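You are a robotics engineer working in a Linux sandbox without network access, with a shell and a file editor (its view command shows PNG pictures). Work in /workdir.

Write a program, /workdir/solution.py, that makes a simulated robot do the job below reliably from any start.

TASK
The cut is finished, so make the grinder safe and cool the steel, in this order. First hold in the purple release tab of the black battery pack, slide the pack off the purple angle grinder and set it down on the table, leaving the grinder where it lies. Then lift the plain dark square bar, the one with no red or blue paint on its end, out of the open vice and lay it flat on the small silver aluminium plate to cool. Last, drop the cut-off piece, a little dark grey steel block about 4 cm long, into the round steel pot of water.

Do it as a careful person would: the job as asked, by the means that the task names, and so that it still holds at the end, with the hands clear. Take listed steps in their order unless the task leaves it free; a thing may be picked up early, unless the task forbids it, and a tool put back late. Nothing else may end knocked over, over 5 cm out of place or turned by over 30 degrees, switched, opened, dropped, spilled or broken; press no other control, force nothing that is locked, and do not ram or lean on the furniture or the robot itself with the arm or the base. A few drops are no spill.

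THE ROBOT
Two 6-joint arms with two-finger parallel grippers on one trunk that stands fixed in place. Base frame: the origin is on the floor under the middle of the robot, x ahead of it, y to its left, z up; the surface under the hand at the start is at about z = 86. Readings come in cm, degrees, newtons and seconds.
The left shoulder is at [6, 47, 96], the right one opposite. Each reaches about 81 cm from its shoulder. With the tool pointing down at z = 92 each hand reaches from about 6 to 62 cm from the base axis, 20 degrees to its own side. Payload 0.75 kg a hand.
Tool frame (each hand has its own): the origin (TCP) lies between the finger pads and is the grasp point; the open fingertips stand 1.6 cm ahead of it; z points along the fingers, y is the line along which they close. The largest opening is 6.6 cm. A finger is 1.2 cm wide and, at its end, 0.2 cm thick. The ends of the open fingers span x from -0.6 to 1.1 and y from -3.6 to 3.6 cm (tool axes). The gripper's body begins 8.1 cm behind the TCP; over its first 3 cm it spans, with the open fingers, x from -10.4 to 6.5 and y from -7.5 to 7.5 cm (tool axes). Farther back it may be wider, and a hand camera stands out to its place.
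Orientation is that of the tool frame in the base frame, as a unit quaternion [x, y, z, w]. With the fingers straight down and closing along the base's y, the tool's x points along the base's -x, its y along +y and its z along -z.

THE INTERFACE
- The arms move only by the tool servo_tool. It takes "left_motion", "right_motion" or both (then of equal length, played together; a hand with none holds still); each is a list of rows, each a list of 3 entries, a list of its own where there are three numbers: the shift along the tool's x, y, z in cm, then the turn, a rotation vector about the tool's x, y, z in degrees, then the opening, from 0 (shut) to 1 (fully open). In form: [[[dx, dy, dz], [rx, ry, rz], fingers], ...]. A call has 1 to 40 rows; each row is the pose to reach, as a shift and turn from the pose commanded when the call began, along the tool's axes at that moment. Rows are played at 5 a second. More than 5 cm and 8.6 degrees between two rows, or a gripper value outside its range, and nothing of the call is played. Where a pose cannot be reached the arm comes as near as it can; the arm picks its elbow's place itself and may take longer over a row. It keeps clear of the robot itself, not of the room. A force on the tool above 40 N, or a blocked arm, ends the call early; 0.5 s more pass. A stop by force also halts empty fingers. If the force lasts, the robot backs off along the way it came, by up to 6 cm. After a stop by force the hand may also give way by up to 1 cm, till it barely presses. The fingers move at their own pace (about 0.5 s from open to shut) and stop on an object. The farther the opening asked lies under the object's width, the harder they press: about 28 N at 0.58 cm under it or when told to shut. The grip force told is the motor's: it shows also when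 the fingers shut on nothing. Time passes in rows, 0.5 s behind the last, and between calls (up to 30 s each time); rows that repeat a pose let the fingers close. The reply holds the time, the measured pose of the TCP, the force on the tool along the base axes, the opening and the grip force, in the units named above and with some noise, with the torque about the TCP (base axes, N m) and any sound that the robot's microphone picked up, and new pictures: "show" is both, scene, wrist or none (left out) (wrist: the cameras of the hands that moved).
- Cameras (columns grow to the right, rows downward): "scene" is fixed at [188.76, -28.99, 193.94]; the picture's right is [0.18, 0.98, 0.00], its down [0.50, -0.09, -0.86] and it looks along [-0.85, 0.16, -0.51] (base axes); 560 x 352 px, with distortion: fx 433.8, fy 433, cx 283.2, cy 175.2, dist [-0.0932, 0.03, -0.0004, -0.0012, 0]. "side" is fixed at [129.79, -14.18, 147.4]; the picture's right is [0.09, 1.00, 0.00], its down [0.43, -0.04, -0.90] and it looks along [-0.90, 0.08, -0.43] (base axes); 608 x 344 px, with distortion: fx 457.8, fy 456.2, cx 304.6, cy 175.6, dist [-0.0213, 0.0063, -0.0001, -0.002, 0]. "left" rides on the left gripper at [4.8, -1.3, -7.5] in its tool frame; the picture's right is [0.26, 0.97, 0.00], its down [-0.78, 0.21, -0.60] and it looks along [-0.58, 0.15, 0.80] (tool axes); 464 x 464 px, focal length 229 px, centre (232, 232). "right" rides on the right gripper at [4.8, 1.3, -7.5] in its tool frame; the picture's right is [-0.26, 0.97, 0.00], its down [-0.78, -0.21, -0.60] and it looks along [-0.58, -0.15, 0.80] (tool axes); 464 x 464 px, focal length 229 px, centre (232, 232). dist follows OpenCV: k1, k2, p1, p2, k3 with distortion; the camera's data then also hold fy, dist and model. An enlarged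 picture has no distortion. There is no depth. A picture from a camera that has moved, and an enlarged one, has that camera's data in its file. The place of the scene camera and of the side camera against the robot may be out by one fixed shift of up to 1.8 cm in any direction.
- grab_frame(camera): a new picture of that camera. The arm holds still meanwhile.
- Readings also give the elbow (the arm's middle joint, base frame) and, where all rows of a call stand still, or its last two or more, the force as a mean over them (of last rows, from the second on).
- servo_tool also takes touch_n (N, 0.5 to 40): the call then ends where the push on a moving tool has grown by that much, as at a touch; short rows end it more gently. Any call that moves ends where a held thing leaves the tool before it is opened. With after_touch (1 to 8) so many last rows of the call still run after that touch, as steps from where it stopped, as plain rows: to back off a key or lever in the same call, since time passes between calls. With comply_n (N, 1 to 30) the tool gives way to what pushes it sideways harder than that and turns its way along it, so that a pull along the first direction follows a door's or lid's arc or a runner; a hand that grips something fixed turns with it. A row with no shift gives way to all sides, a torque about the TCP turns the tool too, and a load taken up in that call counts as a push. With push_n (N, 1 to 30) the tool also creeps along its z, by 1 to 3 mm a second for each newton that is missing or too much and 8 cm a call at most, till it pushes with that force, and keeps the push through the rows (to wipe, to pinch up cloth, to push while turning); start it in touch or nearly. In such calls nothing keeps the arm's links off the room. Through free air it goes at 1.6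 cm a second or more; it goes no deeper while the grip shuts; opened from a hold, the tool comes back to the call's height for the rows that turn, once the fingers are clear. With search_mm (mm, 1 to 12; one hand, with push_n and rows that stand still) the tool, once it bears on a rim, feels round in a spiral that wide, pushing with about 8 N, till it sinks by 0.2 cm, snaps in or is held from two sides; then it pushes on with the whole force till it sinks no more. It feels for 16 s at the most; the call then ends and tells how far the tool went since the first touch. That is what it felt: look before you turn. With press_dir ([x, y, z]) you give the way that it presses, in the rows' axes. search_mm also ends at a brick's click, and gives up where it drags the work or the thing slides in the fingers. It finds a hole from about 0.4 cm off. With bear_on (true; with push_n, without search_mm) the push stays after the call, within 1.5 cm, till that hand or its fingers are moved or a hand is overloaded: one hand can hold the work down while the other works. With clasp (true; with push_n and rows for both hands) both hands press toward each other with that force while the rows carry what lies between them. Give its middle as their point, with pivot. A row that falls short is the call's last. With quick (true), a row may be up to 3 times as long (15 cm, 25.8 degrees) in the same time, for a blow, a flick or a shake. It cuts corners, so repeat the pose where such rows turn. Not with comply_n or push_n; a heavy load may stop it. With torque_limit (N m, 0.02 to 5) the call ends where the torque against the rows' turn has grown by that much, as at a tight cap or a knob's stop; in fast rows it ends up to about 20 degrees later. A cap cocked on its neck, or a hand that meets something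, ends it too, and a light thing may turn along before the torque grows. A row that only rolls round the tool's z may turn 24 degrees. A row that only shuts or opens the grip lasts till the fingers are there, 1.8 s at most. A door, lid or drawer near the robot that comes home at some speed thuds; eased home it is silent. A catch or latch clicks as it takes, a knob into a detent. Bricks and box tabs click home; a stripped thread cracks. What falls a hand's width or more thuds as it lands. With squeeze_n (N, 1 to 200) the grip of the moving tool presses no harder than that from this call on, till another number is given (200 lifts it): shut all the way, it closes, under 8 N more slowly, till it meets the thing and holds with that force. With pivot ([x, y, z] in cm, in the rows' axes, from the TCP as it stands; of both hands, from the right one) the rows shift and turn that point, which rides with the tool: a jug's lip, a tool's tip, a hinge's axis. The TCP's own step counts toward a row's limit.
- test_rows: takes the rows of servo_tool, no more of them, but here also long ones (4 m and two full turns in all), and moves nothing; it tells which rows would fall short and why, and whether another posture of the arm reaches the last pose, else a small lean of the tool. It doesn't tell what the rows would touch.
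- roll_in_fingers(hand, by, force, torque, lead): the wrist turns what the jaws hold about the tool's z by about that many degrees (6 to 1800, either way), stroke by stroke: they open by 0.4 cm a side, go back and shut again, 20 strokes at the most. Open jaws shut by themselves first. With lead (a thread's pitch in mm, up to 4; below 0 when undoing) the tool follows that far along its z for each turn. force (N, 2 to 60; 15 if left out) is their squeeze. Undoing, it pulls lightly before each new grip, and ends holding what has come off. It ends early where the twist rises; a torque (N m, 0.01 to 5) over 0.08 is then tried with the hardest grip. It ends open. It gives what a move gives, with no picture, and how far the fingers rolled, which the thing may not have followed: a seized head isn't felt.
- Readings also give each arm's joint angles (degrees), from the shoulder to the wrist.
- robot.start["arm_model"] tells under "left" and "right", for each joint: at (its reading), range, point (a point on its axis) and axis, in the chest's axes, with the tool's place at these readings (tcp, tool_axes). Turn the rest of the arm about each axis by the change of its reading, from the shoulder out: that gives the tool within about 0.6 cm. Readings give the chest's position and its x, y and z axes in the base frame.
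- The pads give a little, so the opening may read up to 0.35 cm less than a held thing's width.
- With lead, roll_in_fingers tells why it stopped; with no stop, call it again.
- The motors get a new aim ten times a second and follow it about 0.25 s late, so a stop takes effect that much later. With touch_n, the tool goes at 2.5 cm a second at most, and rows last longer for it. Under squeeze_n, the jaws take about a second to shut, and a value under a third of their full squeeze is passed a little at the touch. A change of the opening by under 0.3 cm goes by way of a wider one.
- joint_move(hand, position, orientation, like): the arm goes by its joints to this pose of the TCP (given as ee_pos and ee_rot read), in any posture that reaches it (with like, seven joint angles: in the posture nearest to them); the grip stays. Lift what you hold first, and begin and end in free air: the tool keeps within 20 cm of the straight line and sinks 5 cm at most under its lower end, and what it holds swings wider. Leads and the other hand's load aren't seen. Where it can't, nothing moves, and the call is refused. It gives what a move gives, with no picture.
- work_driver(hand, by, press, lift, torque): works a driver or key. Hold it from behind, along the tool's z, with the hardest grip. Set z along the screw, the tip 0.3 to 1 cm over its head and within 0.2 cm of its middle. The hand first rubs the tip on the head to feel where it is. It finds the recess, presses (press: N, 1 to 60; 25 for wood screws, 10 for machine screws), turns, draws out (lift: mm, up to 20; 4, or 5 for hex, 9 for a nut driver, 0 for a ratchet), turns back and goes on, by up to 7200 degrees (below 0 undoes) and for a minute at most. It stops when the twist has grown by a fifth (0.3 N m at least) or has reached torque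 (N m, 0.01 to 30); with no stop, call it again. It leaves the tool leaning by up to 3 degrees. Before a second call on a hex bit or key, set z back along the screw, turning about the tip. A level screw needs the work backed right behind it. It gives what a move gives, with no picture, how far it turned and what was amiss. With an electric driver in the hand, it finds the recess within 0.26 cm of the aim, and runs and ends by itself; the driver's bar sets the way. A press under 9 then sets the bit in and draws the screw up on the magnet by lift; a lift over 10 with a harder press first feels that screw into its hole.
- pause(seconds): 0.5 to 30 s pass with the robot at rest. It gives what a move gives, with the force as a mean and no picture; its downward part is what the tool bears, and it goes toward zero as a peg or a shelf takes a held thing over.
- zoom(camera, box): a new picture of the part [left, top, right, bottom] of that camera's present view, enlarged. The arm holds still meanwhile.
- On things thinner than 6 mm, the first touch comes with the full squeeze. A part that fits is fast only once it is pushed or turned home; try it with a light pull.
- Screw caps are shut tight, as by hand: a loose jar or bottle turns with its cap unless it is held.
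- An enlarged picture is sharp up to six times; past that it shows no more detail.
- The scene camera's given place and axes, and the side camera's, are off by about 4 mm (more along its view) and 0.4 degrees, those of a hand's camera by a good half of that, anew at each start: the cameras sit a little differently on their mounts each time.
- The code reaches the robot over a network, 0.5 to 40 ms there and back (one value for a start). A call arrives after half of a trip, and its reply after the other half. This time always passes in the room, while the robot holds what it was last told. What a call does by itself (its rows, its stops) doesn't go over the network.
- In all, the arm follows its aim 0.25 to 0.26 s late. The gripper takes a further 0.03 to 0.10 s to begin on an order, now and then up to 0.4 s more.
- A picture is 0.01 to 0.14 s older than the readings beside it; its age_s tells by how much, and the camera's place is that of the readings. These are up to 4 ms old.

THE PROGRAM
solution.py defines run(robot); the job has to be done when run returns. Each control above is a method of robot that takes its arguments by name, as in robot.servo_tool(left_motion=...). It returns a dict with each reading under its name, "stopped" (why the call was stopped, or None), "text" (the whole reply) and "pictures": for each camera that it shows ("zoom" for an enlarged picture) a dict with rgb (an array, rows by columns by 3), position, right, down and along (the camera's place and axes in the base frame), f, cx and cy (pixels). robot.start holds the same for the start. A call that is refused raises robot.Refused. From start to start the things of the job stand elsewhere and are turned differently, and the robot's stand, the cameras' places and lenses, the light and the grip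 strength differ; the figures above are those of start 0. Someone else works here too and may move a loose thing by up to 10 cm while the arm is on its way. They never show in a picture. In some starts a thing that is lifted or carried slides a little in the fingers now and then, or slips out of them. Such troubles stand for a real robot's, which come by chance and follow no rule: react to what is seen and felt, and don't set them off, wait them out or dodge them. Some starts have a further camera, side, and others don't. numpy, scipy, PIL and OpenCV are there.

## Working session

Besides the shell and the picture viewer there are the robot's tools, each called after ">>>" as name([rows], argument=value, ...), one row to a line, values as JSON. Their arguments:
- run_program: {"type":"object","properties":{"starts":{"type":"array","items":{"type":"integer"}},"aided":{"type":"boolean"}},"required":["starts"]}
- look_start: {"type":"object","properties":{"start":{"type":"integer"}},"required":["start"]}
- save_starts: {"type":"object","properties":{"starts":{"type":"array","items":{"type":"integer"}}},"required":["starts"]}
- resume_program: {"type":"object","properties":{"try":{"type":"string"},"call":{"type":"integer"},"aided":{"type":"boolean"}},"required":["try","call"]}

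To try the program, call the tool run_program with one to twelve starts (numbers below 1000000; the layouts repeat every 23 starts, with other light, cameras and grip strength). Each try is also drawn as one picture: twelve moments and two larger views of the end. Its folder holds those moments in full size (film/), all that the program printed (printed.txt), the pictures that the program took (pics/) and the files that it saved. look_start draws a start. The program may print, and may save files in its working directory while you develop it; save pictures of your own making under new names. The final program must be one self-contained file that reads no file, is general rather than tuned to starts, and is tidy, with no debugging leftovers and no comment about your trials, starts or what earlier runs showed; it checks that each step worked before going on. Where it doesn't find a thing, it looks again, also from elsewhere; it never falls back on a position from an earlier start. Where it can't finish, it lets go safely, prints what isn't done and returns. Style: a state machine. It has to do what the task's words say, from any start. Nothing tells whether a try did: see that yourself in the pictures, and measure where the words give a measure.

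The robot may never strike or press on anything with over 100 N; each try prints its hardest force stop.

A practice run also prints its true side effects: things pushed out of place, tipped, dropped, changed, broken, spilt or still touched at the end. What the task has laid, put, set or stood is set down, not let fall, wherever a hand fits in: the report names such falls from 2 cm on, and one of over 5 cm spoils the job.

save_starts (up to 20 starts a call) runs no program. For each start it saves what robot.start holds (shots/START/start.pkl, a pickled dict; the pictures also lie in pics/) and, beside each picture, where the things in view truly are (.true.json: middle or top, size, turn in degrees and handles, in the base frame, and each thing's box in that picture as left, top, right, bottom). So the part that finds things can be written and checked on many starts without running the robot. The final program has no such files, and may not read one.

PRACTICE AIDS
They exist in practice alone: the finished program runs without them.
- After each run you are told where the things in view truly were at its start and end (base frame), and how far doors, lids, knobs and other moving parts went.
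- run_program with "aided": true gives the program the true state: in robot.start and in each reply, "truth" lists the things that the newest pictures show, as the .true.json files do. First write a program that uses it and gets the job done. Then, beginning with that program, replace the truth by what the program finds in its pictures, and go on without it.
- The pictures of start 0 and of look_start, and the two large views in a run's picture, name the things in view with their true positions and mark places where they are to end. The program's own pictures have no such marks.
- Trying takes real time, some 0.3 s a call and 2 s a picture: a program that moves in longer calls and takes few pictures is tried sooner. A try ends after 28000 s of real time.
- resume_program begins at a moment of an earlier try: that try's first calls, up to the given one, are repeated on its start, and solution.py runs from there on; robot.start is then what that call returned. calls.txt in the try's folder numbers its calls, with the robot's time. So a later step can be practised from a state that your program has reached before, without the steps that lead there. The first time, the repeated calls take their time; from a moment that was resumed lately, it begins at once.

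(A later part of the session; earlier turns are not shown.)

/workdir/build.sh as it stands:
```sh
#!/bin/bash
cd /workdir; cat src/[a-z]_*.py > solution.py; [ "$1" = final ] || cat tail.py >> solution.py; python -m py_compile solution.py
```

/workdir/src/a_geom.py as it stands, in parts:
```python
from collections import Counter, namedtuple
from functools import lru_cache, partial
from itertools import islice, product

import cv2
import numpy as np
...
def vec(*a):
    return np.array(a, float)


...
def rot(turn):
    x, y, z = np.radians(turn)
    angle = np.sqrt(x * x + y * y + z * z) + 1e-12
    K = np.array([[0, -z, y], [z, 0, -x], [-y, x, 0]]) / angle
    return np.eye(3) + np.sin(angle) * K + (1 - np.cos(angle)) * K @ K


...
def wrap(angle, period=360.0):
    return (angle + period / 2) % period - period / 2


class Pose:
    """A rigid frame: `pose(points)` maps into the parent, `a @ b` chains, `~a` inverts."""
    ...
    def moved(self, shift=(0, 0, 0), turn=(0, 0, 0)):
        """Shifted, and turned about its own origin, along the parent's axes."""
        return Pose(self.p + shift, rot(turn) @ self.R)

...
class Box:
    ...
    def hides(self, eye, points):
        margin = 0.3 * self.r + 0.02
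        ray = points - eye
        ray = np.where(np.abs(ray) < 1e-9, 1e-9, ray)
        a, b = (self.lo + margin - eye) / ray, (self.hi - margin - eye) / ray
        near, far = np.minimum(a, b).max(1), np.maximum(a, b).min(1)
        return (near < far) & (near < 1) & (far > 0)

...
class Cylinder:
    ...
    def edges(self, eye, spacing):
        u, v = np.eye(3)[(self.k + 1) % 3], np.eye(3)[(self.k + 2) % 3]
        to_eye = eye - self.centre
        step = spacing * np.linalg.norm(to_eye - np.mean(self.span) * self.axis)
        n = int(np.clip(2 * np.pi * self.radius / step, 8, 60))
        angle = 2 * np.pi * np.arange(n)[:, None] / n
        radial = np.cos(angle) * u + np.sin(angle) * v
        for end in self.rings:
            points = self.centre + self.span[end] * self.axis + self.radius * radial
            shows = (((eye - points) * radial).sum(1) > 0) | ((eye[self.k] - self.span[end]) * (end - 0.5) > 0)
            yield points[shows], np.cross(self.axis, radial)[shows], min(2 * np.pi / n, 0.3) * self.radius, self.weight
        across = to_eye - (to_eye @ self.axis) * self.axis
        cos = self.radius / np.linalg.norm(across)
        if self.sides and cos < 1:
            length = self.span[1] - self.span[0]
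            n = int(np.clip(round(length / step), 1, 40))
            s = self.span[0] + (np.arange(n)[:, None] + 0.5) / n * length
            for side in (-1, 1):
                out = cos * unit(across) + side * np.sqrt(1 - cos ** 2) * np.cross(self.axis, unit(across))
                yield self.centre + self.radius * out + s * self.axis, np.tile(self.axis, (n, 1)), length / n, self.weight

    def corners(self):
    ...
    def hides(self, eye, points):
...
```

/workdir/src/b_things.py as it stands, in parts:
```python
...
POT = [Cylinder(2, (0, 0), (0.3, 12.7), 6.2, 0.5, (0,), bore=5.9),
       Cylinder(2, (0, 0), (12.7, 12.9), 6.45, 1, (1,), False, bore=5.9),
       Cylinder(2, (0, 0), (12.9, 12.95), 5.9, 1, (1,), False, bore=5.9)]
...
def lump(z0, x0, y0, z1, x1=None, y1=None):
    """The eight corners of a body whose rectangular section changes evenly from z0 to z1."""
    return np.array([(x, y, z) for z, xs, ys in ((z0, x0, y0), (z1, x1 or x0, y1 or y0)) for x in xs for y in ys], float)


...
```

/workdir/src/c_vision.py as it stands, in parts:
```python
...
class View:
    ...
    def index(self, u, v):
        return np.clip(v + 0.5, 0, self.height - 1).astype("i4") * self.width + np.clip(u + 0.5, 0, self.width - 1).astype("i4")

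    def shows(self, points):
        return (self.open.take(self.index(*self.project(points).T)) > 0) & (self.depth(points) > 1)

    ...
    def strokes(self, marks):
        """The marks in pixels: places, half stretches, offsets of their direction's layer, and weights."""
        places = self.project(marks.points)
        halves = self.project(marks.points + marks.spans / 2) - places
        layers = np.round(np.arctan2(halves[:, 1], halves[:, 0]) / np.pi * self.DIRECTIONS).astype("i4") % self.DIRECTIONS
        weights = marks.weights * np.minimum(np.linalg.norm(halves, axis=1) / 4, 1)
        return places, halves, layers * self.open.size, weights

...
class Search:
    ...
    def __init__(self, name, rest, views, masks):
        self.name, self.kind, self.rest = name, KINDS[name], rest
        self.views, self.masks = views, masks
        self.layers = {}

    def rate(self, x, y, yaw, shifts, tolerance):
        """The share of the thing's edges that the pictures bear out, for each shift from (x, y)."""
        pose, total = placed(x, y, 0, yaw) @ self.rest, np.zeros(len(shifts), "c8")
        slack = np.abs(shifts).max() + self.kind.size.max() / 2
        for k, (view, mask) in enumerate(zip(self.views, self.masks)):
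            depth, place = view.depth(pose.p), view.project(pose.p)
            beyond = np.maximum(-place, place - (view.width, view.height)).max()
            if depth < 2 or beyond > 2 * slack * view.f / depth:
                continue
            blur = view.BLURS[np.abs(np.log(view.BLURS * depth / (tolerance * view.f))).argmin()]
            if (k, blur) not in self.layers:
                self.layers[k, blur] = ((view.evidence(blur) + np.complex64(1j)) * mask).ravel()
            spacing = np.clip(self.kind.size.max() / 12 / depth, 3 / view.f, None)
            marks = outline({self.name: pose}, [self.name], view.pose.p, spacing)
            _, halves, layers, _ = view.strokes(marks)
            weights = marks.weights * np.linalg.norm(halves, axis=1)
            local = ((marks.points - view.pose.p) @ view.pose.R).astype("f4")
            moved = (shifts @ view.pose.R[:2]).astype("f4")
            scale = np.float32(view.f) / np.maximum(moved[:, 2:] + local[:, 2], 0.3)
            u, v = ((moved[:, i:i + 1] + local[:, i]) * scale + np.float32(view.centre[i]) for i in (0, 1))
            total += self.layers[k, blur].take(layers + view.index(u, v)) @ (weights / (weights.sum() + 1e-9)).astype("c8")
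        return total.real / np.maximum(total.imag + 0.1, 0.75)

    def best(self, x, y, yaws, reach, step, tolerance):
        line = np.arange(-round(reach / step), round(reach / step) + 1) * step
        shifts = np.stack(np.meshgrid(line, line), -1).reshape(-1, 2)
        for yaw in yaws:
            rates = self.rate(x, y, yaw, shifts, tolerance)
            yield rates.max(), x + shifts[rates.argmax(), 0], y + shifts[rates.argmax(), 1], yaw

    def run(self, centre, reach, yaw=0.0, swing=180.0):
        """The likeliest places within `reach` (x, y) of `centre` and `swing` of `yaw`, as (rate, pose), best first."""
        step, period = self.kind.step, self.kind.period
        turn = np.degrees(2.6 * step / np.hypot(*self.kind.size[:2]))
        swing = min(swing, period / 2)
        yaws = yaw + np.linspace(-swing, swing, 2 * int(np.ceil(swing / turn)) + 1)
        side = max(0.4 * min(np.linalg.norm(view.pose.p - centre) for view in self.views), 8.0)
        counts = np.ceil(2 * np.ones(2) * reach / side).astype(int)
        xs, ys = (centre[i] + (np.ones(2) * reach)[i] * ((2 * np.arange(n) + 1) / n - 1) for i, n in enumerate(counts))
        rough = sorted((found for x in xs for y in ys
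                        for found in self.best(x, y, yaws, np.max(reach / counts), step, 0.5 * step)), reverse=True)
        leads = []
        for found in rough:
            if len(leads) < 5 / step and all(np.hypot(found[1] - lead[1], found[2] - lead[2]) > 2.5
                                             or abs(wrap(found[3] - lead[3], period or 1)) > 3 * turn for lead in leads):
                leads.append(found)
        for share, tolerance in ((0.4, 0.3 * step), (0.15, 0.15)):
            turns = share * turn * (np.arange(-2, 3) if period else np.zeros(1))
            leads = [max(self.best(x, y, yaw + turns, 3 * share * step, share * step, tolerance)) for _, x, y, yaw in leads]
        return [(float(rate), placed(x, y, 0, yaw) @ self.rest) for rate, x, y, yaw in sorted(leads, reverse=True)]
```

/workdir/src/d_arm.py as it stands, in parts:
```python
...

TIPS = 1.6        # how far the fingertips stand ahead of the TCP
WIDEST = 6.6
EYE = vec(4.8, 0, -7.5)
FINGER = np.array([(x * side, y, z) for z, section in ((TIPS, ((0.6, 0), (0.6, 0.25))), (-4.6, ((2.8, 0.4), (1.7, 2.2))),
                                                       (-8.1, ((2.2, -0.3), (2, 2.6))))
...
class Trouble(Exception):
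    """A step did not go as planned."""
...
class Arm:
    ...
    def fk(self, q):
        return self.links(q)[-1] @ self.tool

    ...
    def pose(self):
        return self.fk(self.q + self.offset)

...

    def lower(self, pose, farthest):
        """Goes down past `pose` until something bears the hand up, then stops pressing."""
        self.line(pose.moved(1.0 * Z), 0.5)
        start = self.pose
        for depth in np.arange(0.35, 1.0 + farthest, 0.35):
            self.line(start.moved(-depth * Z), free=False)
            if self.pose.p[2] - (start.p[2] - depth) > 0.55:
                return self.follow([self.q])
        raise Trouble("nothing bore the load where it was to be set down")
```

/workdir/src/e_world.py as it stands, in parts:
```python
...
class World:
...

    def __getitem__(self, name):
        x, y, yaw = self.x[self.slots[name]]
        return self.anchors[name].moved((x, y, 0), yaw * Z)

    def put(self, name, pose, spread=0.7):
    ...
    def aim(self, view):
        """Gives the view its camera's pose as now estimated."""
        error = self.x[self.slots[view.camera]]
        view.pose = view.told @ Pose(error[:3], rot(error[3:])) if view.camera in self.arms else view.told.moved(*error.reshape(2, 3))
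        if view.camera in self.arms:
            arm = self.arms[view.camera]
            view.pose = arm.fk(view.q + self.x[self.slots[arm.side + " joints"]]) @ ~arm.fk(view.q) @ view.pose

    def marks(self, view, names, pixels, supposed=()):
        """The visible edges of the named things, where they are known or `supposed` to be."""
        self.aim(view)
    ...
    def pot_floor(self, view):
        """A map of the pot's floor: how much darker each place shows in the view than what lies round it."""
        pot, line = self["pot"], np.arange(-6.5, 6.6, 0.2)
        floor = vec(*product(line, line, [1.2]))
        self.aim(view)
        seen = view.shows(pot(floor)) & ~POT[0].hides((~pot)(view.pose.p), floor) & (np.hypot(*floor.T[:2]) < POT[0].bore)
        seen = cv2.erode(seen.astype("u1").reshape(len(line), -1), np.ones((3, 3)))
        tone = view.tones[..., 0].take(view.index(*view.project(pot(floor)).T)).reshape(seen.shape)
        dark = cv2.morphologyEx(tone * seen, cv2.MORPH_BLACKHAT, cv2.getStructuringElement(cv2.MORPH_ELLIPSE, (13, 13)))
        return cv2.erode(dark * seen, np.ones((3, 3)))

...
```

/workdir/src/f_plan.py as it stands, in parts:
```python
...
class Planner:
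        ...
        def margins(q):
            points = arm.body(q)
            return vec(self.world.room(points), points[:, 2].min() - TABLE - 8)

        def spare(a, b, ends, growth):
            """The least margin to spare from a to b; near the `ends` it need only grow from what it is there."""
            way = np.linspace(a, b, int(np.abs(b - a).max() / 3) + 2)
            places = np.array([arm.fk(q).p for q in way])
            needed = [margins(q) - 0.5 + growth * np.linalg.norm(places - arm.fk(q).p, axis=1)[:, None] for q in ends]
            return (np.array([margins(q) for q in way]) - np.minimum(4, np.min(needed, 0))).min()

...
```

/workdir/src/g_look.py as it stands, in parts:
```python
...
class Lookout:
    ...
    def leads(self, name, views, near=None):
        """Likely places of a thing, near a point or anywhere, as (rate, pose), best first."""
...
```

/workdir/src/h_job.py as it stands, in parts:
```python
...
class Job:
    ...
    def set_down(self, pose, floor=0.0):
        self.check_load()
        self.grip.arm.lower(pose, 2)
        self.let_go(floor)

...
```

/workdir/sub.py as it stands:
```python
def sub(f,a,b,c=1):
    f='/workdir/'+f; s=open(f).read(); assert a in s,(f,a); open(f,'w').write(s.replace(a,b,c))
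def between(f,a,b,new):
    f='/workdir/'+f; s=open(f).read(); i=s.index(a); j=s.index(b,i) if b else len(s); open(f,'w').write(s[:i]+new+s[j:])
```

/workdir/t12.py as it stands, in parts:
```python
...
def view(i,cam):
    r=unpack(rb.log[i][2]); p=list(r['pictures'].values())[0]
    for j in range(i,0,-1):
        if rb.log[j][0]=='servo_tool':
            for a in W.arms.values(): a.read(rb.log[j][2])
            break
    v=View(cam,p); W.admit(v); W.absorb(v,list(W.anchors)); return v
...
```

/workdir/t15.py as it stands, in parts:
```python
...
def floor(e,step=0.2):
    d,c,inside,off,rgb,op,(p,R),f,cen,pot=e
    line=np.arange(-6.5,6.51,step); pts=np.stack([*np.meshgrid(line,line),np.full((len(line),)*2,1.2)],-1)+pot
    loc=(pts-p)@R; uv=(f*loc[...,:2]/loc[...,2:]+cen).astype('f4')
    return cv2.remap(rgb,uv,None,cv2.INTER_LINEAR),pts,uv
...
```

```bash
cd /workdir && cat src/f_plan.py src/g_look.py; cat tail.py brief.py tr.py
```

```text
# ---------------------------------------------------------------- planning

HOVER = 7.0       # how far short of its goal the hand stops for a last look
BARRED = np.inf

# `hold` is the tool's pose in the frame of the thing; `span` is the thing's width between the fingers.
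Grip = namedtuple("Grip", "arm hold span opening")


def pointing(heading, tilt):
    """The fingers down, then tilted toward the hand camera's side and turned about the vertical."""
    return rot(heading * Z) @ rot(tilt * Y) @ DOWN


def raised(pose, by=HOVER):
    return pose.moved(by * Z)


def backed_off(pose, by=HOVER):
    return pose @ Pose(-by * Z)


def likeness(R, poses):
    """How many of the poses are turned about as R is."""
    return sum(max(1 - np.linalg.norm(rotvec(R @ pose.R.T)) / 70, 0) for pose in poses)


class Planner:
    """Chooses poses and ways that keep an arm clear of the table and of the known things."""

    def __init__(self, world):
        self.world = world

    def hand_room(self, poses, opening, *skip):
        """The least room round the hand at these poses; the table counts for all but the fingers."""
        points = hand_points(opening)
        lowest = min(pose(points[points[:, 2] < -7])[:, 2].min() for pose in poses)
        return min(lowest - TABLE - 1.5, self.world.room(np.vstack([pose(points) for pose in poses]), *skip))

    @staticmethod
    def cheapest(options, penalty):
        """Of (cost, option) pairs, the least sum of cost and penalty, and its option; None if all are barred."""
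        least, best = BARRED, None
        for cost, option in sorted(options, key=lambda pair: pair[0]):
            if cost < least:
                cost += penalty(option)
            if cost < least:
                least, best = cost, option
        return least, best

    @staticmethod
    def tightness(room, least, ample):
        return BARRED if room < least else 4 * max(ample - room, 0) / ample

    @staticmethod
    def strain(arm, poses):
        """The penalty for poses that stretch the arm; BARRED if one is beyond its easy reach."""
        postures = [arm.easy_ik(pose) for pose in poses]
        if any(q is None for q in postures):
            return BARRED
        return max(62 - postures[0][2], 0) / 7 + np.abs(postures[0] - arm.q).max() / 300

    def route(self, arm, goal):
        """Joint readings on the way to `goal`, with the hand drawn up at both ends as far as it takes to pass freely."""
        def margins(q):
            points = arm.body(q)
            return vec(self.world.room(points), points[:, 2].min() - TABLE - 8)

        def spare(a, b, ends, growth):
            """The least margin to spare from a to b; near the `ends` it need only grow from what it is there."""
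            way = np.linspace(a, b, int(np.abs(b - a).max() / 3) + 2)
            places = np.array([arm.fk(q).p for q in way])
            needed = [margins(q) - 0.5 + growth * np.linalg.norm(places - arm.fk(q).p, axis=1)[:, None] for q in ends]
            return (np.array([margins(q) for q in way]) - np.minimum(4, np.min(needed, 0))).min()

        def drawn_up(q, by):
            pose = arm.fk(q + arm.offset)
            tops = [arm.ik(raised(pose, by)), arm.ik(backed_off(pose, by)), q - vec(0, 1.4 * by, 0, 0, 0, 0)]
            return max(((min(spare(q, top, [q], 0), 0), top) for top in tops if top is not None), key=lambda pair: pair[0])

        routes = []
        for by in (0, 5, 10, 16, 23, 30):
            (leaving, a), (arriving, b) = (drawn_up(q, by) if by else (0, q) for q in (arm.q, goal))
            routes.append((min(leaving, arriving, spare(a, b, (a, b), vec(0.3, 0.7))), [a, b, goal] if by else [goal]))
            if routes[-1][0] >= 0:
                break
        least, corners = max(routes, key=lambda pair: pair[0])
        if least < -1.5:
            raise Trouble("there is no clear way for the arm")
        return corners

    def vantage(self, arm, target, used, steepness):
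        """A pose from which the hand's camera sees `target`, looking another way than from the poses `used`."""
        options = []
        for heading, tilt, distance in product(range(0, 360, 30), (-40, -20, 0, 20, 40), (29, 34)):
            R = pointing(heading, tilt)
            sight = R @ unit(vec(-0.3, 0, 1))
            pose = Pose(target - distance * sight - R @ EYE, R)
            if -sight[2] > steepness:
                options.append((distance / 20 + abs(tilt) / 60 + 3 * likeness(R, used) + self.strain(arm, [pose]), pose))

        def penalty(pose):
            points = target + vec(*product((-3, 3), (-3, 3), (0.5,)))
            hidden = np.zeros(len(points), bool)
            for name in self.world.anchors:
                at = self.world[name]
                for part in KINDS[name].parts if np.linalg.norm((at.p - target)[:2]) > 6 else ():
                    hidden |= part.hides((~at)(pose(EYE)), (~at)(points))
            return 3 * hidden.mean() + self.tightness(self.hand_room([pose], WIDEST), 6, 6)

        return self.cheapest(options, penalty)[1]

    def stick_grip(self, name, arms, slant, delivery, failed):
        """The best way to take the bar or the piece, counting in its `delivery` and shunning poses that `failed` there."""
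        length, width, _ = KINDS[name].size
        at, options = self.world[name], []
        failed = [~at @ pose for pose in failed if np.linalg.norm(pose.p - at.p) < length / 2 + 2]
        if length > WIDEST:
            ways = list(product(np.arange(-7, 7.1, 0.5), (0, 180), [width]))
        else:
            ways = [*product((0, -1.2, 1.2), (0, 20, 160, 180, 200, 340), [width]), (0, 90, length), (0, 270, length)]
        for arm, (offset, turn, span), tilt in product(arms, ways, (0, 12, 24, 35, 42, 50, -12, -24, -35, -42, -50)):
            lowest = TIPS * np.cos(np.radians(tilt)) + 0.6 * abs(np.sin(np.radians(tilt)))
            hold = Pose((offset, 0, lowest + (0.25 if at(offset * X)[2] < TABLE + 1 else -0.3)), pointing(turn, tilt))
            cost = 0.6 * abs(offset) + abs(abs(tilt) - slant) / 20 + abs(wrap(turn, 90)) / 12 + (span > width)
            cost += 0.5 * arms.index(arm) + likeness(hold.R, failed) + self.strain(arm, [at @ hold, backed_off(at @ hold)])
            options += [(cost + 0.7 * tight, Grip(arm, hold, span, span + 2.2 - tight)) for tight in (0, 1)]
        skip = [name] + ["plate"] * int(at.p[2] > TABLE + 0.2)

        def penalty(grip):
            poses = [backed_off(at @ grip.hold, by) for by in (0, 2, 4.5, HOVER)]
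            tightness = self.tightness(self.hand_room(poses, grip.opening, *skip), 0.3, 1.3)
            return tightness if tightness == BARRED else tightness + delivery(grip)[0]

        return self.cheapest(options, penalty)[1]

    def laying(self, grip, views=()):
        """The cost and the tool's pose of laying the bar over the middle of the plate, lengthwise if it can be."""
        plate, turns = self.world["plate"], np.arange(0, 360, 15)
        bars = [plate @ placed(0, 0, FLOORS["plate"], turn) for turn in turns]
        costs = np.abs(wrap(turns, 180)) / 60
        if views:
            patch = fill(lump(0, (-12, 12), (-1.5, 1.5), 0), 1)
            beyond = [bar(patch)[KINDS["plate"].parts[0].distance((~plate @ bar)(patch)) > 1] for bar in bars]
            costs = costs + 6 * self.world.clutter(views, beyond)

        def penalty(bar):
            poses = [raised(bar @ grip.hold, up) for up in (0, HOVER)]
            strain = self.strain(grip.arm, poses)
            if strain == BARRED:
                return strain
            return (strain + self.tightness(self.world.room(bar(fill(bounds("bar"))), "bar", "plate"), 1, 3.5)
                    + self.tightness(self.hand_room(poses[:1], grip.opening, "bar", "plate"), 0.3, 1.5))

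        cost, bar = self.cheapest(zip(costs, bars), penalty)
        return cost, bar and bar @ grip.hold

    def dropping(self, arm, span):
        """The cost and the tool's pose of holding the piece just inside the mouth of the pot."""
        rim = self.world["pot"](KINDS["pot"].size[2] * Z)
        options = [(abs(tilt) / 50 - depth / 3 + 0.6, Pose(rim - depth * Z, pointing(heading, tilt)))
                   for heading, tilt, depth in product(range(0, 360, 30), (-35, -24, -12, 0, 12, 24, 35), (0.3, 1.8))]
        options = [(cost + self.strain(arm, [pose, backed_off(pose)]), pose) for cost, pose in options]
        return self.cheapest(options, lambda pose: self.tightness(self.hand_room([pose], span + 1.2, "piece"), 1, 2))

    def pack_spot(self, grip, seat, views):
        """A bare part of the table, beside the pack's seat on the grinder, where the hand can stand it."""
        ground = placed(*seat.p[:2], TABLE, seat.yaw)
        spots = [ground @ Pose((x, side * y, 0)) for x in (-2, 1, 4) for y in (11.5, 13.5, 15.5) for side in (-1, 1)]
        patch = fill(lump(0, (-5, 5), (-6, 6), 0), 0.7)
        costs = 15 * self.world.clutter(views, [spot(patch) for spot in spots])
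        costs += [np.linalg.norm(spot.p - ground.p) / 10 for spot in spots]

        def penalty(spot):
            poses = [raised(spot @ grip.hold, up) for up in (0, 10)]
            room = min(self.world.room(spot(fill(bounds("pack")))), self.hand_room(poses, WIDEST))
            return self.strain(grip.arm, poses) + self.tightness(room, 1.5, 3.5)

        return self.cheapest(zip(costs, spots), penalty)[1]


# ---------------------------------------------------------------- looking for things

class Lookout:
    """Takes pictures, moves the hands to where they see well, and keeps the world up to date."""

    STRAY = 13.0      # how far round its last place a thing is sought first

    def __init__(self, robot, world, plan):
        self.robot, self.world, self.plan = robot, world, plan
        self.arms = list(world.arms.values())
        self.fixed = [camera for camera in ("scene", "side") if camera in robot.start["pictures"]]
        self.middle = np.mean([arm.shoulder for arm in self.arms], 0) * (1, 1, 0) + vec(43, 0, TABLE)
        self.active = None
        self.views = []

    # ---- moving about

    def park(self, arm):
        pose = Pose(arm.shoulder + vec(24, 0, 22), DOWN)
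        if np.linalg.norm(arm.pose.p - pose.p) > 5:
            arm.swing(self.plan.route(arm, arm.ik(pose)))

    def go(self, arm, pose):
        """Takes one hand to a pose in free air, with the other out of its way."""
        for other in self.arms:
            if other is not arm:
                self.park(other)
        self.active, goal = arm, arm.ik(pose)
        if goal is None:
            raise Trouble("a pose is out of reach")
        arm.swing(self.plan.route(arm, goal))

    def nearest(self, point):
        """The arms, the handier for that point first."""
        return sorted(self.arms, key=lambda arm: np.linalg.norm(arm.shoulder - point) - 15 * (arm is self.active))

    def visit(self, target, arms, used, steepness=0.6):
        """Looks at a point from a new side, with the first of the arms that can; False if none can."""
        for arm in arms:
            pose = self.plan.vantage(arm, target, used, steepness)
            if pose:
                used.append(pose)
                self.go(arm, pose)
                self.look(arm, target)
                return True
        return False

    # ---- pictures

    def enlarged(self, camera, point, half):
        """A fixed camera's view of `half` centimetres to either side of a point."""
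        picture = self.robot.start["pictures"][camera]
        x, y, depth = np.array([picture["right"], picture["down"], picture["along"]]) @ (point - picture["position"])
        size = vec(*picture["rgb"].shape[1::-1])
        reach = size * min(half * picture["f"] / depth / size[0], 0.5)
        centre = np.clip(picture["f"] * vec(x, y) / depth + (picture["cx"], picture["cy"]), reach, size - reach)
        reply = self.robot.zoom(camera=camera, box=[int(edge) for edge in (*(centre - reach), *(centre + reach))])
        return View(camera, reply["pictures"]["zoom"])

    def doubted(self, views, share):
        """The things that are well within these views, but less borne out than that share of their proof."""
        return [name for name, (found, amount) in self.world.support(views, list(self.world.anchors)).items()
                if found < share * KINDS[name].proof and amount > 4 * KINDS[name].size[0]]

    def take_in(self, views):
        """Learns from new views. A thing that seems nudged is let loose; one that seems gone is sought again."""
        world, self.views = self.world, views
        for view in views:
            world.admit(view)
        for name in self.doubted([view for view in views if view.camera in self.fixed], 1.0):
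            world.put(name, world[name], 1.0)
        for view in views:
            world.absorb(view, list(world.anchors))
        for name in self.doubted(views, 0.5):
            self.sees(name)

    def around(self, point):
        return [self.enlarged(camera, point, 25) for camera in self.fixed]

    def look(self, arm, point=None):
        """Takes in the hand camera's picture, and the fixed cameras' views round a point if one is given."""
        views = [] if point is None else self.around(point)
        self.take_in(views + [View(arm.side, self.robot.grab_frame(camera=arm.side)["pictures"][arm.side])])

    def overview(self):
        self.take_in([self.enlarged(camera, self.middle + y * Y, 36) for camera in self.fixed for y in (-25, 25)])

    # ---- finding

    def adopt(self, name, leads, views):
        """Believes the best lead of a search, if the views bear it out."""
        rate, pose = leads[0]
        if rate > KINDS[name].proof:
            self.world.put(name, pose, 1.5)
            for view in views:
                self.world.absorb(view, [name])
        return rate > KINDS[name].proof

    def leads(self, name, views, near=None):
        """Likely places of a thing, near a point or anywhere, as (rate, pose), best first."""
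        leads = []
        for rank, found in enumerate(self.searches(name, views, near)):
            leads += [(rate - self.world.suspicion(views, name, pose) - 0.02 * rank, pose) for rate, pose in found]
            if any(rate > KINDS[name].proof + 0.15 for rate, _ in leads):
                break
        return sorted(leads, key=lambda lead: -lead[0])

    def searches(self, name, views, near):
        """Seeks a thing in each way that it may lie, the likeliest first."""
        world = self.world
        for bed, rest in BEDS.get(name, [(None, UPRIGHT)]):
            search = partial(world.search, name, bed, rest, views)
            if bed is None:
                yield search(self.middle, vec(26, 54)) if near is None else search(near, self.STRAY)
            elif bed in world:
                seat = world[bed] @ SEATS.get(bed, Pose())
                if near is None or np.linalg.norm((seat.p - near)[:2]) < self.STRAY + 5:
                    rate, pose = search(seat.p, 6, yaw=seat.yaw, swing=20 if bed in SEATS else 180)[0]
                    yield [(max(rate, world.share(views, name, pose)) if name == "pack" else rate, pose)]
        if name == "bar" and near is not None and len({view.camera for view in views}) > 1:
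            yield [self.leaning(name, views, near)]

    def leaning(self, name, views, near):
        """The likeliest place of a bar that leans on something with one end on the table."""
        def sloped(slope, *where, **turned):
            rest = Pose(KINDS[name].size[0] / 2 * abs(np.sin(np.radians(slope))) * Z, rot(slope * Y))
            rate, pose = self.world.search(name, None, rest, views, *where, **turned)[0]
            return rate, slope, pose

        best = max(sloped(slope, near, self.STRAY) for slope in range(-60, 61, 8))
        for step in (4, 2, 1):
            _, slope, pose = best
            best = max(best, *(sloped(slope + by, pose.p, 2, yaw=pose.yaw, swing=8) for by in (-step, step)))
        return best[0], best[2]

    def firm(self, name, wary=True):
        """Whether the latest views plainly show a thing where it is thought to be and, if `wary`, no look-alike."""
        if name not in self.world:
            return False
        case = self.views, name, self.world[name]
        return self.world.share(*case) - (self.world.suspicion(*case) if wary else 0) > KINDS[name].proof + 0.1

    def sees(self, name, near=None):
        """Whether the latest views show a thing where it was, or else near there."""
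        near = self.world[name].p if near is None else near
        return self.firm(name) or self.adopt(name, self.leads(name, self.views, near), self.views)

    def sees_in_pot(self):
        """Whether something lies in the pot; two looks must agree, as a glint on the water can deceive one."""
        used, maps = [], []
        while len(maps) < 3 and self.visit(self.world["pot"].p, self.nearest(self.world["pot"].p), used, 0.97):
            maps.append(self.world.pot_floor(self.views[-1]))
            if (np.array(maps) > 0.08).sum(0).max() > 1:
                return True
        return False

    def survey(self, large, small):
        """Places the things from the fixed cameras; the large ones in one camera, which brings the other into line."""
        self.overview()
        first = [view for view in self.views if view.camera == self.fixed[0]]
        for name in large:
            self.adopt(name, self.leads(name, first), first)
        for view in self.views[len(first):]:
            self.world.absorb(view, list(self.world.anchors))
        for name in large + small:
            if name not in self.world:
                self.adopt(name, self.leads(name, self.views), self.views)
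        self.views = []

    def guesses(self, name):
        """Where to look for a thing: its last place, then what the fixed cameras suggest, then all over the table."""
        place = self.world.last_place(name)
        for _ in range(2):
            if place is not None:
                yield from [place] * 3
            self.overview()
            yield from (pose.p for _, pose in self.leads(name, self.views)[:3])
            yield from (self.middle + (x, y, 0) for y in (0, 20, -20, 40, -40) for x in (-10, 10))

    def find(self, name, looks=None):
        """Looks from one place after another, or from so many at most, until a thing is plainly seen."""
        if name in self.world and not self.firm(name):
            self.take_in(self.around(self.world[name].p))
        if self.firm(name):
            return
        used = []
        for guess in islice(self.guesses(name), looks):
            for _ in range(2):
                if not (self.visit(guess, self.nearest(guess), used) and self.sees(name, guess)):
                    break
                if self.firm(name):
                    return
                guess = self.world[name].p
            self.world.forget(name)
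        raise Lost(f"the {name} is nowhere to be seen")

    def study(self, arm, point):
        """Looks at a point from several sides until the arm knows where its hand truly is; True if that took a look."""
        used = [arm.pose] * (arm is self.active)
        known = len(used)
        for _ in range(3):
            if arm is not self.active or self.world.doubt(arm) > 0.55:
                self.visit(point, [arm], used)
        return len(used) > known




# ======================= development only
import pickle, time, traceback
np.set_printoptions(precision=2, suppress=True, linewidth=220)
_out = open('out.txt', 'w'); _T = {}; _LOG = []; _N = [0]; _t0 = time.time(); _print = print
def say(*a):
    _out.write(' '.join(f'{x:.2f}' if isinstance(x, float) else str(x) for x in a) + '\n'); _out.flush()
def print(*a):
    say('PRINT', *a); _print(*a)
def _pack(r):
    r = dict(r); r['pictures'] = {k: dict(p, rgb=cv2.imencode('.png', p['rgb'])[1]) for k, p in r.get('pictures', {}).items()}; return r
class _Spy:
    def __init__(s, robot):
        s.r = robot; s.Refused = robot.Refused; s.start = robot.start; _LOG.append(('start', {}, _pack(s.start))); s.note(s.start)
    def note(s, r):
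        for t in r.get('truth', []): _T[t['name']] = t
    def __getattr__(s, n):
        def f(**k):
            if time.time() - _t0 > 3000: raise RuntimeError('dev time limit')
            r = getattr(s.r, n)(**k); _LOG.append((n, k, _pack(r))); s.note(r); s.last = r
            if r.get('stopped') or r.get('heard'): say('   !', len(_LOG) - 1, r.get('stopped'), r.get('heard'))
            return r
        return f
def _true(n):
    m = {'bar': 'square steel bar', 'plate': 'aluminium coupon', 'piece': 'steel sample', 'pot': 'quench pot', 'pack': 'battery pack'}
    if n in m and m[n] in _T: t = _T[m[n]]; return placed(*t['centre'], t['yaw'])
    if n.startswith('grinder') and 'cut-off disc' in _T: c = _T['cut-off disc']['centre']; return placed(c[0] - 13.1, c[1], 86, _T.get('angle grinder', {}).get('yaw', 0))
    if n == 'vice' and 'vice jaw' in _T: c = _T['vice jaw']['centre']; return placed(c[0] - 1.7, c[1], 86, 0)
def _err(n, p):
    t = _true(n)
    return np.r_[p.p[:2], p.yaw] if t is None else np.r_[(p.p - t.p)[:2], wrap(p.yaw - t.yaw, KINDS[n].period or 1e-6)]
def _wrap(cls, name, after):
    f = getattr(cls, name)
    def g(s, *a, **k):
        r = f(s, *a, **k); after(s, r, *a, **k); return r
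    g.__name__ = name; setattr(cls, name, g)
def _draw(W, view):
    im = (255 * (view.rgb[..., ::-1] / 255.) ** .7).astype('u1').copy()
    cs, _ = cv2.findContours(view.open, cv2.RETR_LIST, cv2.CHAIN_APPROX_SIMPLE); cv2.drawContours(im, cs, -1, (255, 128, 0), 1)
    for u in view.project(W.marks(view, list(W.anchors), 9).points): cv2.circle(im, tuple(map(int, u * 16)), 10, (0, 255, 255), -1, cv2.LINE_AA, 4)
    cv2.putText(im, f'{_N[0]} {view.camera}', (5, 18), 0, .6, (0, 0, 255), 2); cv2.imwrite(f'o{_N[0]:03d}.jpg', im); _N[0] += 1
def _took(s, r, views):
    for v in views:
        say(f'   view {_N[0]} call {len(_LOG) - 1}', v.camera, ' '.join(f'{n[:5]} {a:.2f}/{b:.0f}' for n, (a, b) in s.world.support([v], list(s.world.anchors)).items()),
            *((s.world.arms[v.camera].offset, s.world.doubt(s.world.arms[v.camera])) if v.camera in s.world.arms else ())); _draw(s.world, v)
def _moved(s, r, end, *a, **k):
    rp = s.robot.last
    say('      line', len(_LOG) - 1, end.p, 'err', s.pose.p - end.p, rotvec(s.pose.R @ end.R.T), 'F', np.array(rp[s.side + '_contact_force']), 'w', s.width)
_wrap(Lookout, 'take_in', _took)
_wrap(Lookout, 'leads', lambda s, r, n, *a, **k: say('   leads', n, *[f'{x:.2f}{_err(n, p)}' for x, p in r[:1] + [e for e in r if np.linalg.norm(e[1].p - r[0][1].p) > 2.5][:2]]))
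_wrap(Lookout, 'sees', lambda s, r, n, *a, **k: say('   sees', n, r, *((float(s.world.share(s.views, n, s.world[n])), _err(n, s.world[n])) if n in s.world else ())))
_wrap(Lookout, 'go', lambda s, r, arm, p: say('   go', arm.side, p.p, 'z', p.R[:, 2], 'q', arm.q.round(), 'err', arm.pose.p - p.p))
_wrap(Arm, 'line', _moved)
_wrap(Arm, 'grip', lambda s, r, o: say('      grip', o, s.width))
_wrap(Planner, 'route', lambda s, r, arm, g: len(r) > 1 and say('   raised', arm.fk(r[0]).p - arm.fk(arm.q).p, arm.fk(r[1]).p - arm.fk(g).p))
_wrap(Planner, 'stick_grip', lambda s, r, *a: say('   grip', r and (r.arm.side, r.hold.p, r.hold.R[:, 2], r.hold.R[:, 0], r.opening)))
_wrap(Lookout, 'firm', lambda s, r, n, **k: n in s.world and s.views and say('   firm', n, r, float(s.world.share(s.views, n, s.world[n])), float(s.world.suspicion(s.views, n, s.world[n])), _err(n, s.world[n])))
_wrap(Job, 'let_go', lambda s, r, *a: say('   let go'))
_wrap(Job, 'check_load', lambda s, r: say('   held', [(n[:8], _T[n]['centre'], _T[n]['tilt']) for n in ('battery pack', 'square steel bar', 'steel sample') if n in _T and s.grip.arm.load[0] in n.replace('sample', 'piece')]))
_wrap(World, 'pot_floor', lambda s, r, v: say('   pot floor', float(r.max())))
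def _state(n):
    f = getattr(Job, n)
    def g(s):
        say(f'== {n} call {len(_LOG) - 1} t {time.time() - _t0:.0f}'); return f(s)
    g.__name__ = n; setattr(Job, n, g)
for _n in [n for n in vars(Job) if n.split('_')[0] in ('survey', 'find', 'grip', 'plan', 'free', 'slide', 'set', 'lay', 'drop', 'recover', 'give', 'finish', 'check') and n not in ('check_load', 'set_down')]: _state(_n)
def run(robot):
    try: Job(_Spy(robot)).run()
    except Exception: say(traceback.format_exc()); _print(traceback.format_exc()[-600:])
    say(f'END t {time.time() - _t0:.0f}'); pickle.dump(_LOG, open('log.pkl', 'wb'))
import sys,glob,re
for a in sys.argv[1:]:
  for d in sorted(glob.glob(f'/workdir/runs/{a}*')):
    L=open(d+'/out.txt').read().split('\n'); o=[]; F=0
    for l in L:
        if l.startswith('=='): o.append(l.split()[1]+':'+l.split()[3])
        elif l.startswith(('PRINT','END','Trace')) or 'Error' in l: o.append('['+l[:130]+']')
        elif l.startswith('   !'): o.append('('+re.sub(r'stopped in row \d+ \(\w+ hand\): | None','',l[5:])[:70]+')')
        m=re.search(r' F \[([^\]]*)\]',l)
        if m: F=max(F,sum(float(x)**2 for x in m.group(1).split())**.5)
    print(d.split('/')[-1],f'F{F:.0f}',' '.join(o))
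import pickle,sys,glob
L=pickle.load(open(sorted(glob.glob(f'/workdir/runs/{sys.argv[1]}*'))[0]+'/log.pkl','rb')); last={}
for i,(n,k,r) in enumerate(L):
    for t in r.get('truth',[]):
        if any(w in t['name'] for w in sys.argv[2:]):
            s=(t['centre'],t.get('yaw'),t.get('tilt'))
            if last.get(t['name'])!=s: print(i,n,r.get('clock'),t['name'],*s)
            last[t['name']]=s
```

```bash
cd /workdir && python brief.py 040 && ./build.sh && tail -3 solution.py
```

```text
040_start0 F27 survey:0 find_pack:4 plan_pack:6 grip_pack:14 (25 click) free_pack:25 (28 pop) slide_pack:28 [PRINT set_pack: dev drop] recover:36 find_pack:37 check_pack:37 plan_pack:41 grip_pack:41 (51 click) free_pack:51 slide_pack:51 set_pack:56 check_pack:69 find_piece:71 grip_piece:73 (90 thud) [PRINT drop_piece: dev drop] recover:91 find_piece:92 check_piece:92 grip_piece:111 drop_piece:125 check_piece:139 finish:150 [END t 767]
040_start2 F26 survey:0 find_pack:4 plan_pack:6 grip_pack:16 (27 click) free_pack:27 [PRINT free_pack: the pack does not come free] recover:37 find_pack:43 check_pack:43 plan_pack:45 grip_pack:45 (56 click) free_pack:56 (59 pop) slide_pack:59 [PRINT set_pack: dev drop] recover:67 find_pack:68 check_pack:68 find_piece:72 grip_piece:74 (89 thud) [PRINT drop_piece: dev drop] recover:90 find_piece:91 check_piece:91 grip_piece:112 drop_piece:127 check_piece:141 finish:154 [END t 808]
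    try: Job(_Spy(robot)).run()
    except Exception: say(traceback.format_exc()); _print(traceback.format_exc()[-600:])
    say(f'END t {time.time() - _t0:.0f}'); pickle.dump(_LOG, open('log.pkl', 'wb'))
```

```bash
cd /workdir && cat sub.py && cp -r src src_bak_040 && awk 'length > 120 {print FILENAME":"FNR": "length}' src/*.py; python -m pyflakes --version; python -c "import pycodestyle" 
```

```text
def sub(f,a,b,c=1):
    f='/workdir/'+f; s=open(f).read(); assert a in s,(f,a); open(f,'w').write(s.replace(a,b,c))
def between(f,a,b,new):
    f='/workdir/'+f; s=open(f).read(); i=s.index(a); j=s.index(b,i) if b else len(s); open(f,'w').write(s[:i]+new+s[j:])
src/a_geom.py:148: 122
src/b_things.py:67: 121
src/c_vision.py:85: 128
src/c_vision.py:99: 122
src/c_vision.py:149: 123
src/c_vision.py:173: 121
src/c_vision.py:177: 124
src/d_arm.py:6: 121
src/e_world.py:75: 134
src/e_world.py:234: 122
src/f_plan.py:64: 121
src/f_plan.py:79: 123
src/f_plan.py:100: 121
src/f_plan.py:114: 123
src/f_plan.py:126: 123
src/h_job.py:215: 122
python3.13: No module named pyflakes
Traceback (most recent call last):
  File "<string>", line 1, in <module>
    import pycodestyle
ModuleNotFoundError: No module named 'pycodestyle'
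```

```bash
cd /workdir && cat > /tmp/ed.py <<'EOF'
import sys; sys.path.insert(0,'/workdir')
from sub import *
sub('src/a_geom.py','from collections import Counter','''"""Takes the battery pack off the grinder, lays the plain bar on the plate and drops the cut-off piece into the pot.

Things are found by matching the edges of simple models to the pictures. The same fits correct the cameras' places
and the arms' joint readings, so that the hands go to true poses. `Job`, at the end, is the state machine.
"""
from collections import Counter''')
sub('src/a_geom.py','''                yield self.centre + self.radius * out + s * self.axis, np.tile(self.axis, (n, 1)), length / n, self.weight
''','''                points = self.centre + self.radius * out + s * self.axis
                yield points, np.tile(self.axis, (n, 1)), length / n, self.weight
''')
sub('src/b_things.py','''    return np.array([(x, y, z) for z, xs, ys in ((z0, x0, y0), (z1, x1 or x0, y1 or y0)) for x in xs for y in ys], float)
''','''    sections = (z0, x0, y0), (z1, x1 or x0, y1 or y0)
    return np.array([(x, y, z) for z, xs, ys in sections for x in xs for y in ys], float)
''')
sub('src/c_vision.py','''        return np.clip(v + 0.5, 0, self.height - 1).astype("i4") * self.width + np.clip(u + 0.5, 0, self.width - 1).astype("i4")
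''','''        row, column = np.clip(v + 0.5, 0, self.height - 1), np.clip(u + 0.5, 0, self.width - 1)
        return row.astype("i4") * self.width + column.astype("i4")
''')
sub('src/c_vision.py','''        layers = np.round(np.arctan2(halves[:, 1], halves[:, 0]) / np.pi * self.DIRECTIONS).astype("i4") % self.DIRECTIONS
''','''        angles = np.arctan2(halves[:, 1], halves[:, 0])
        layers = np.round(angles / np.pi * self.DIRECTIONS).astype("i4") % self.DIRECTIONS
''')
sub('src/c_vision.py','''            total += self.layers[k, blur].take(layers + view.index(u, v)) @ (weights / (weights.sum() + 1e-9)).astype("c8")
''','''            weights = (weights / (weights.sum() + 1e-9)).astype("c8")
            total += self.layers[k, blur].take(layers + view.index(u, v)) @ weights
''')
sub('src/c_vision.py','''        self.layers = {}
''','''        self.layers = {}                  # the evidence as the real part; the imaginary part counts what is in view
''')
sub('src/c_vision.py','''        for found in rough:
            if len(leads) < 5 / step and all(np.hypot(found[1] - lead[1], found[2] - lead[2]) > 2.5
                                             or abs(wrap(found[3] - lead[3], period or 1)) > 3 * turn for lead in leads):
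                leads.append(found)
''','''        for found in rough:
            apart = (np.hypot(found[1] - lead[1], found[2] - lead[2]) > 2.5
                     or abs(wrap(found[3] - lead[3], period or 1)) > 3 * turn for lead in leads)
            if len(leads) < 5 / step and all(apart):
                leads.append(found)
''')
sub('src/c_vision.py','''            leads = [max(self.best(x, y, yaw + turns, 3 * share * step, share * step, tolerance)) for _, x, y, yaw in leads]
''','''            leads = [max(self.best(x, y, yaw + turns, 3 * share * step, share * step, tolerance))
                     for _, x, y, yaw in leads]
''')
between('src/d_arm.py','FINGER = np','HOUSING','''FINGER_SECTIONS = {TIPS: ((0.6, 0), (0.6, 0.25)), -4.6: ((2.8, 0.4), (1.7, 2.2)), -8.1: ((2.2, -0.3), (2, 2.6))}
FINGER = np.array([(x * side, y, z) for z, section in FINGER_SECTIONS.items() for side in (-1, 1) for x, y in section])
''')
sub('src/d_arm.py','EYE = vec(4.8, 0, -7.5)\n','EYE = vec(4.8, 0, -7.5)       # about where the hand camera is, in the tool\'s frame\n')
sub('src/d_arm.py','TIPS = 1.6        # how','TIPS = 1.6                    # how')
sub('src/d_arm.py','def lower(self, pose, farthest):','def lower(self, pose):')
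sub('src/d_arm.py','np.arange(0.35, 1.0 + farthest, 0.35)','np.arange(0.35, 3, 0.35)')
sub('src/h_job.py','.lower(pose, 2)','.lower(pose)')
sub('src/e_world.py','''        view.pose = view.told @ Pose(error[:3], rot(error[3:])) if view.camera in self.arms else view.told.moved(*error.reshape(2, 3))
        if view.camera in self.arms:
            arm = self.arms[view.camera]
            view.pose = arm.fk(view.q + self.x[self.slots[arm.side + " joints"]]) @ ~arm.fk(view.q) @ view.pose
''','''        if view.camera in self.arms:
            arm, offset = self.arms[view.camera], self.x[self.slots[view.camera + " joints"]]
            view.pose = arm.fk(view.q + offset) @ ~arm.fk(view.q) @ view.told @ Pose(error[:3], rot(error[3:]))
        else:
            view.pose = view.told.moved(error[:3], error[3:])
''')
sub('src/e_world.py','''        seen = view.shows(pot(floor)) & ~POT[0].hides((~pot)(view.pose.p), floor) & (np.hypot(*floor.T[:2]) < POT[0].bore)
''','''        inside = np.hypot(*floor.T[:2]) < POT[0].bore
        seen = inside & view.shows(pot(floor)) & ~POT[0].hides((~pot)(view.pose.p), floor)
''')
sub('src/e_world.py','''    def __getitem__(self, name):
''','''    def __getitem__(self, name):
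        if name not in self:
            raise Trouble(f"it is not known where the {name} is")
''')
sub('src/f_plan.py','''            needed = [margins(q) - 0.5 + growth * np.linalg.norm(places - arm.fk(q).p, axis=1)[:, None] for q in ends]
            return (np.array([margins(q) for q in way]) - np.minimum(4, np.min(needed, 0))).min()
''','''            needed = [margins(q) - 0.5 + growth * np.linalg.norm(places - arm.fk(q).p, axis=1)[:, None] for q in ends]
            return (np.array([margins(q) for q in way]) - np.minimum(4, np.min(needed, 0))).min()
''')
sub('src/f_plan.py','''            """The least margin to spare from a to b; near the `ends` it need only grow from what it is there."""''','''            """The least margin to spare from a to b; near the `ends` it need only grow from what it is there."""''')
sub('src/f_plan.py','''            return max(((min(spare(q, top, [q], 0), 0), top) for top in tops if top is not None), key=lambda pair: pair[0])
''','''            rated = [(min(spare(q, top, [q], 0), 0), top) for top in tops if top is not None]
            return max(rated, key=itemgetter(0))
''')
sub('src/f_plan.py','key=lambda pair: pair[0]','key=itemgetter(0)',9)
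sub('src/a_geom.py','from itertools import islice, product\n','from itertools import islice, product\nfrom operator import itemgetter\n')
open('/dev/null','w')
EOF
python /tmp/ed.py; awk 'length > 120 {print FILENAME":"FNR": "$0}' src/*.py
```

```text
src/f_plan.py:64:         """Joint readings on the way to `goal`, with the hand drawn up at both ends as far as it takes to pass freely."""
src/f_plan.py:101:                 options.append((distance / 20 + abs(tilt) / 60 + 3 * likeness(R, used) + self.strain(arm, [pose]), pose))
src/f_plan.py:115:         """The best way to take the bar or the piece, counting in its `delivery` and shunning poses that `failed` there."""
src/f_plan.py:127:             cost += 0.5 * arms.index(arm) + likeness(hold.R, failed) + self.strain(arm, [at @ hold, backed_off(at @ hold)])
src/h_job.py:215:         lying, *tipped = (self.world.share(self.eyes.views, "grinder", self.world["grinder"] @ about(15 * X, 0, tilt * Y))
```

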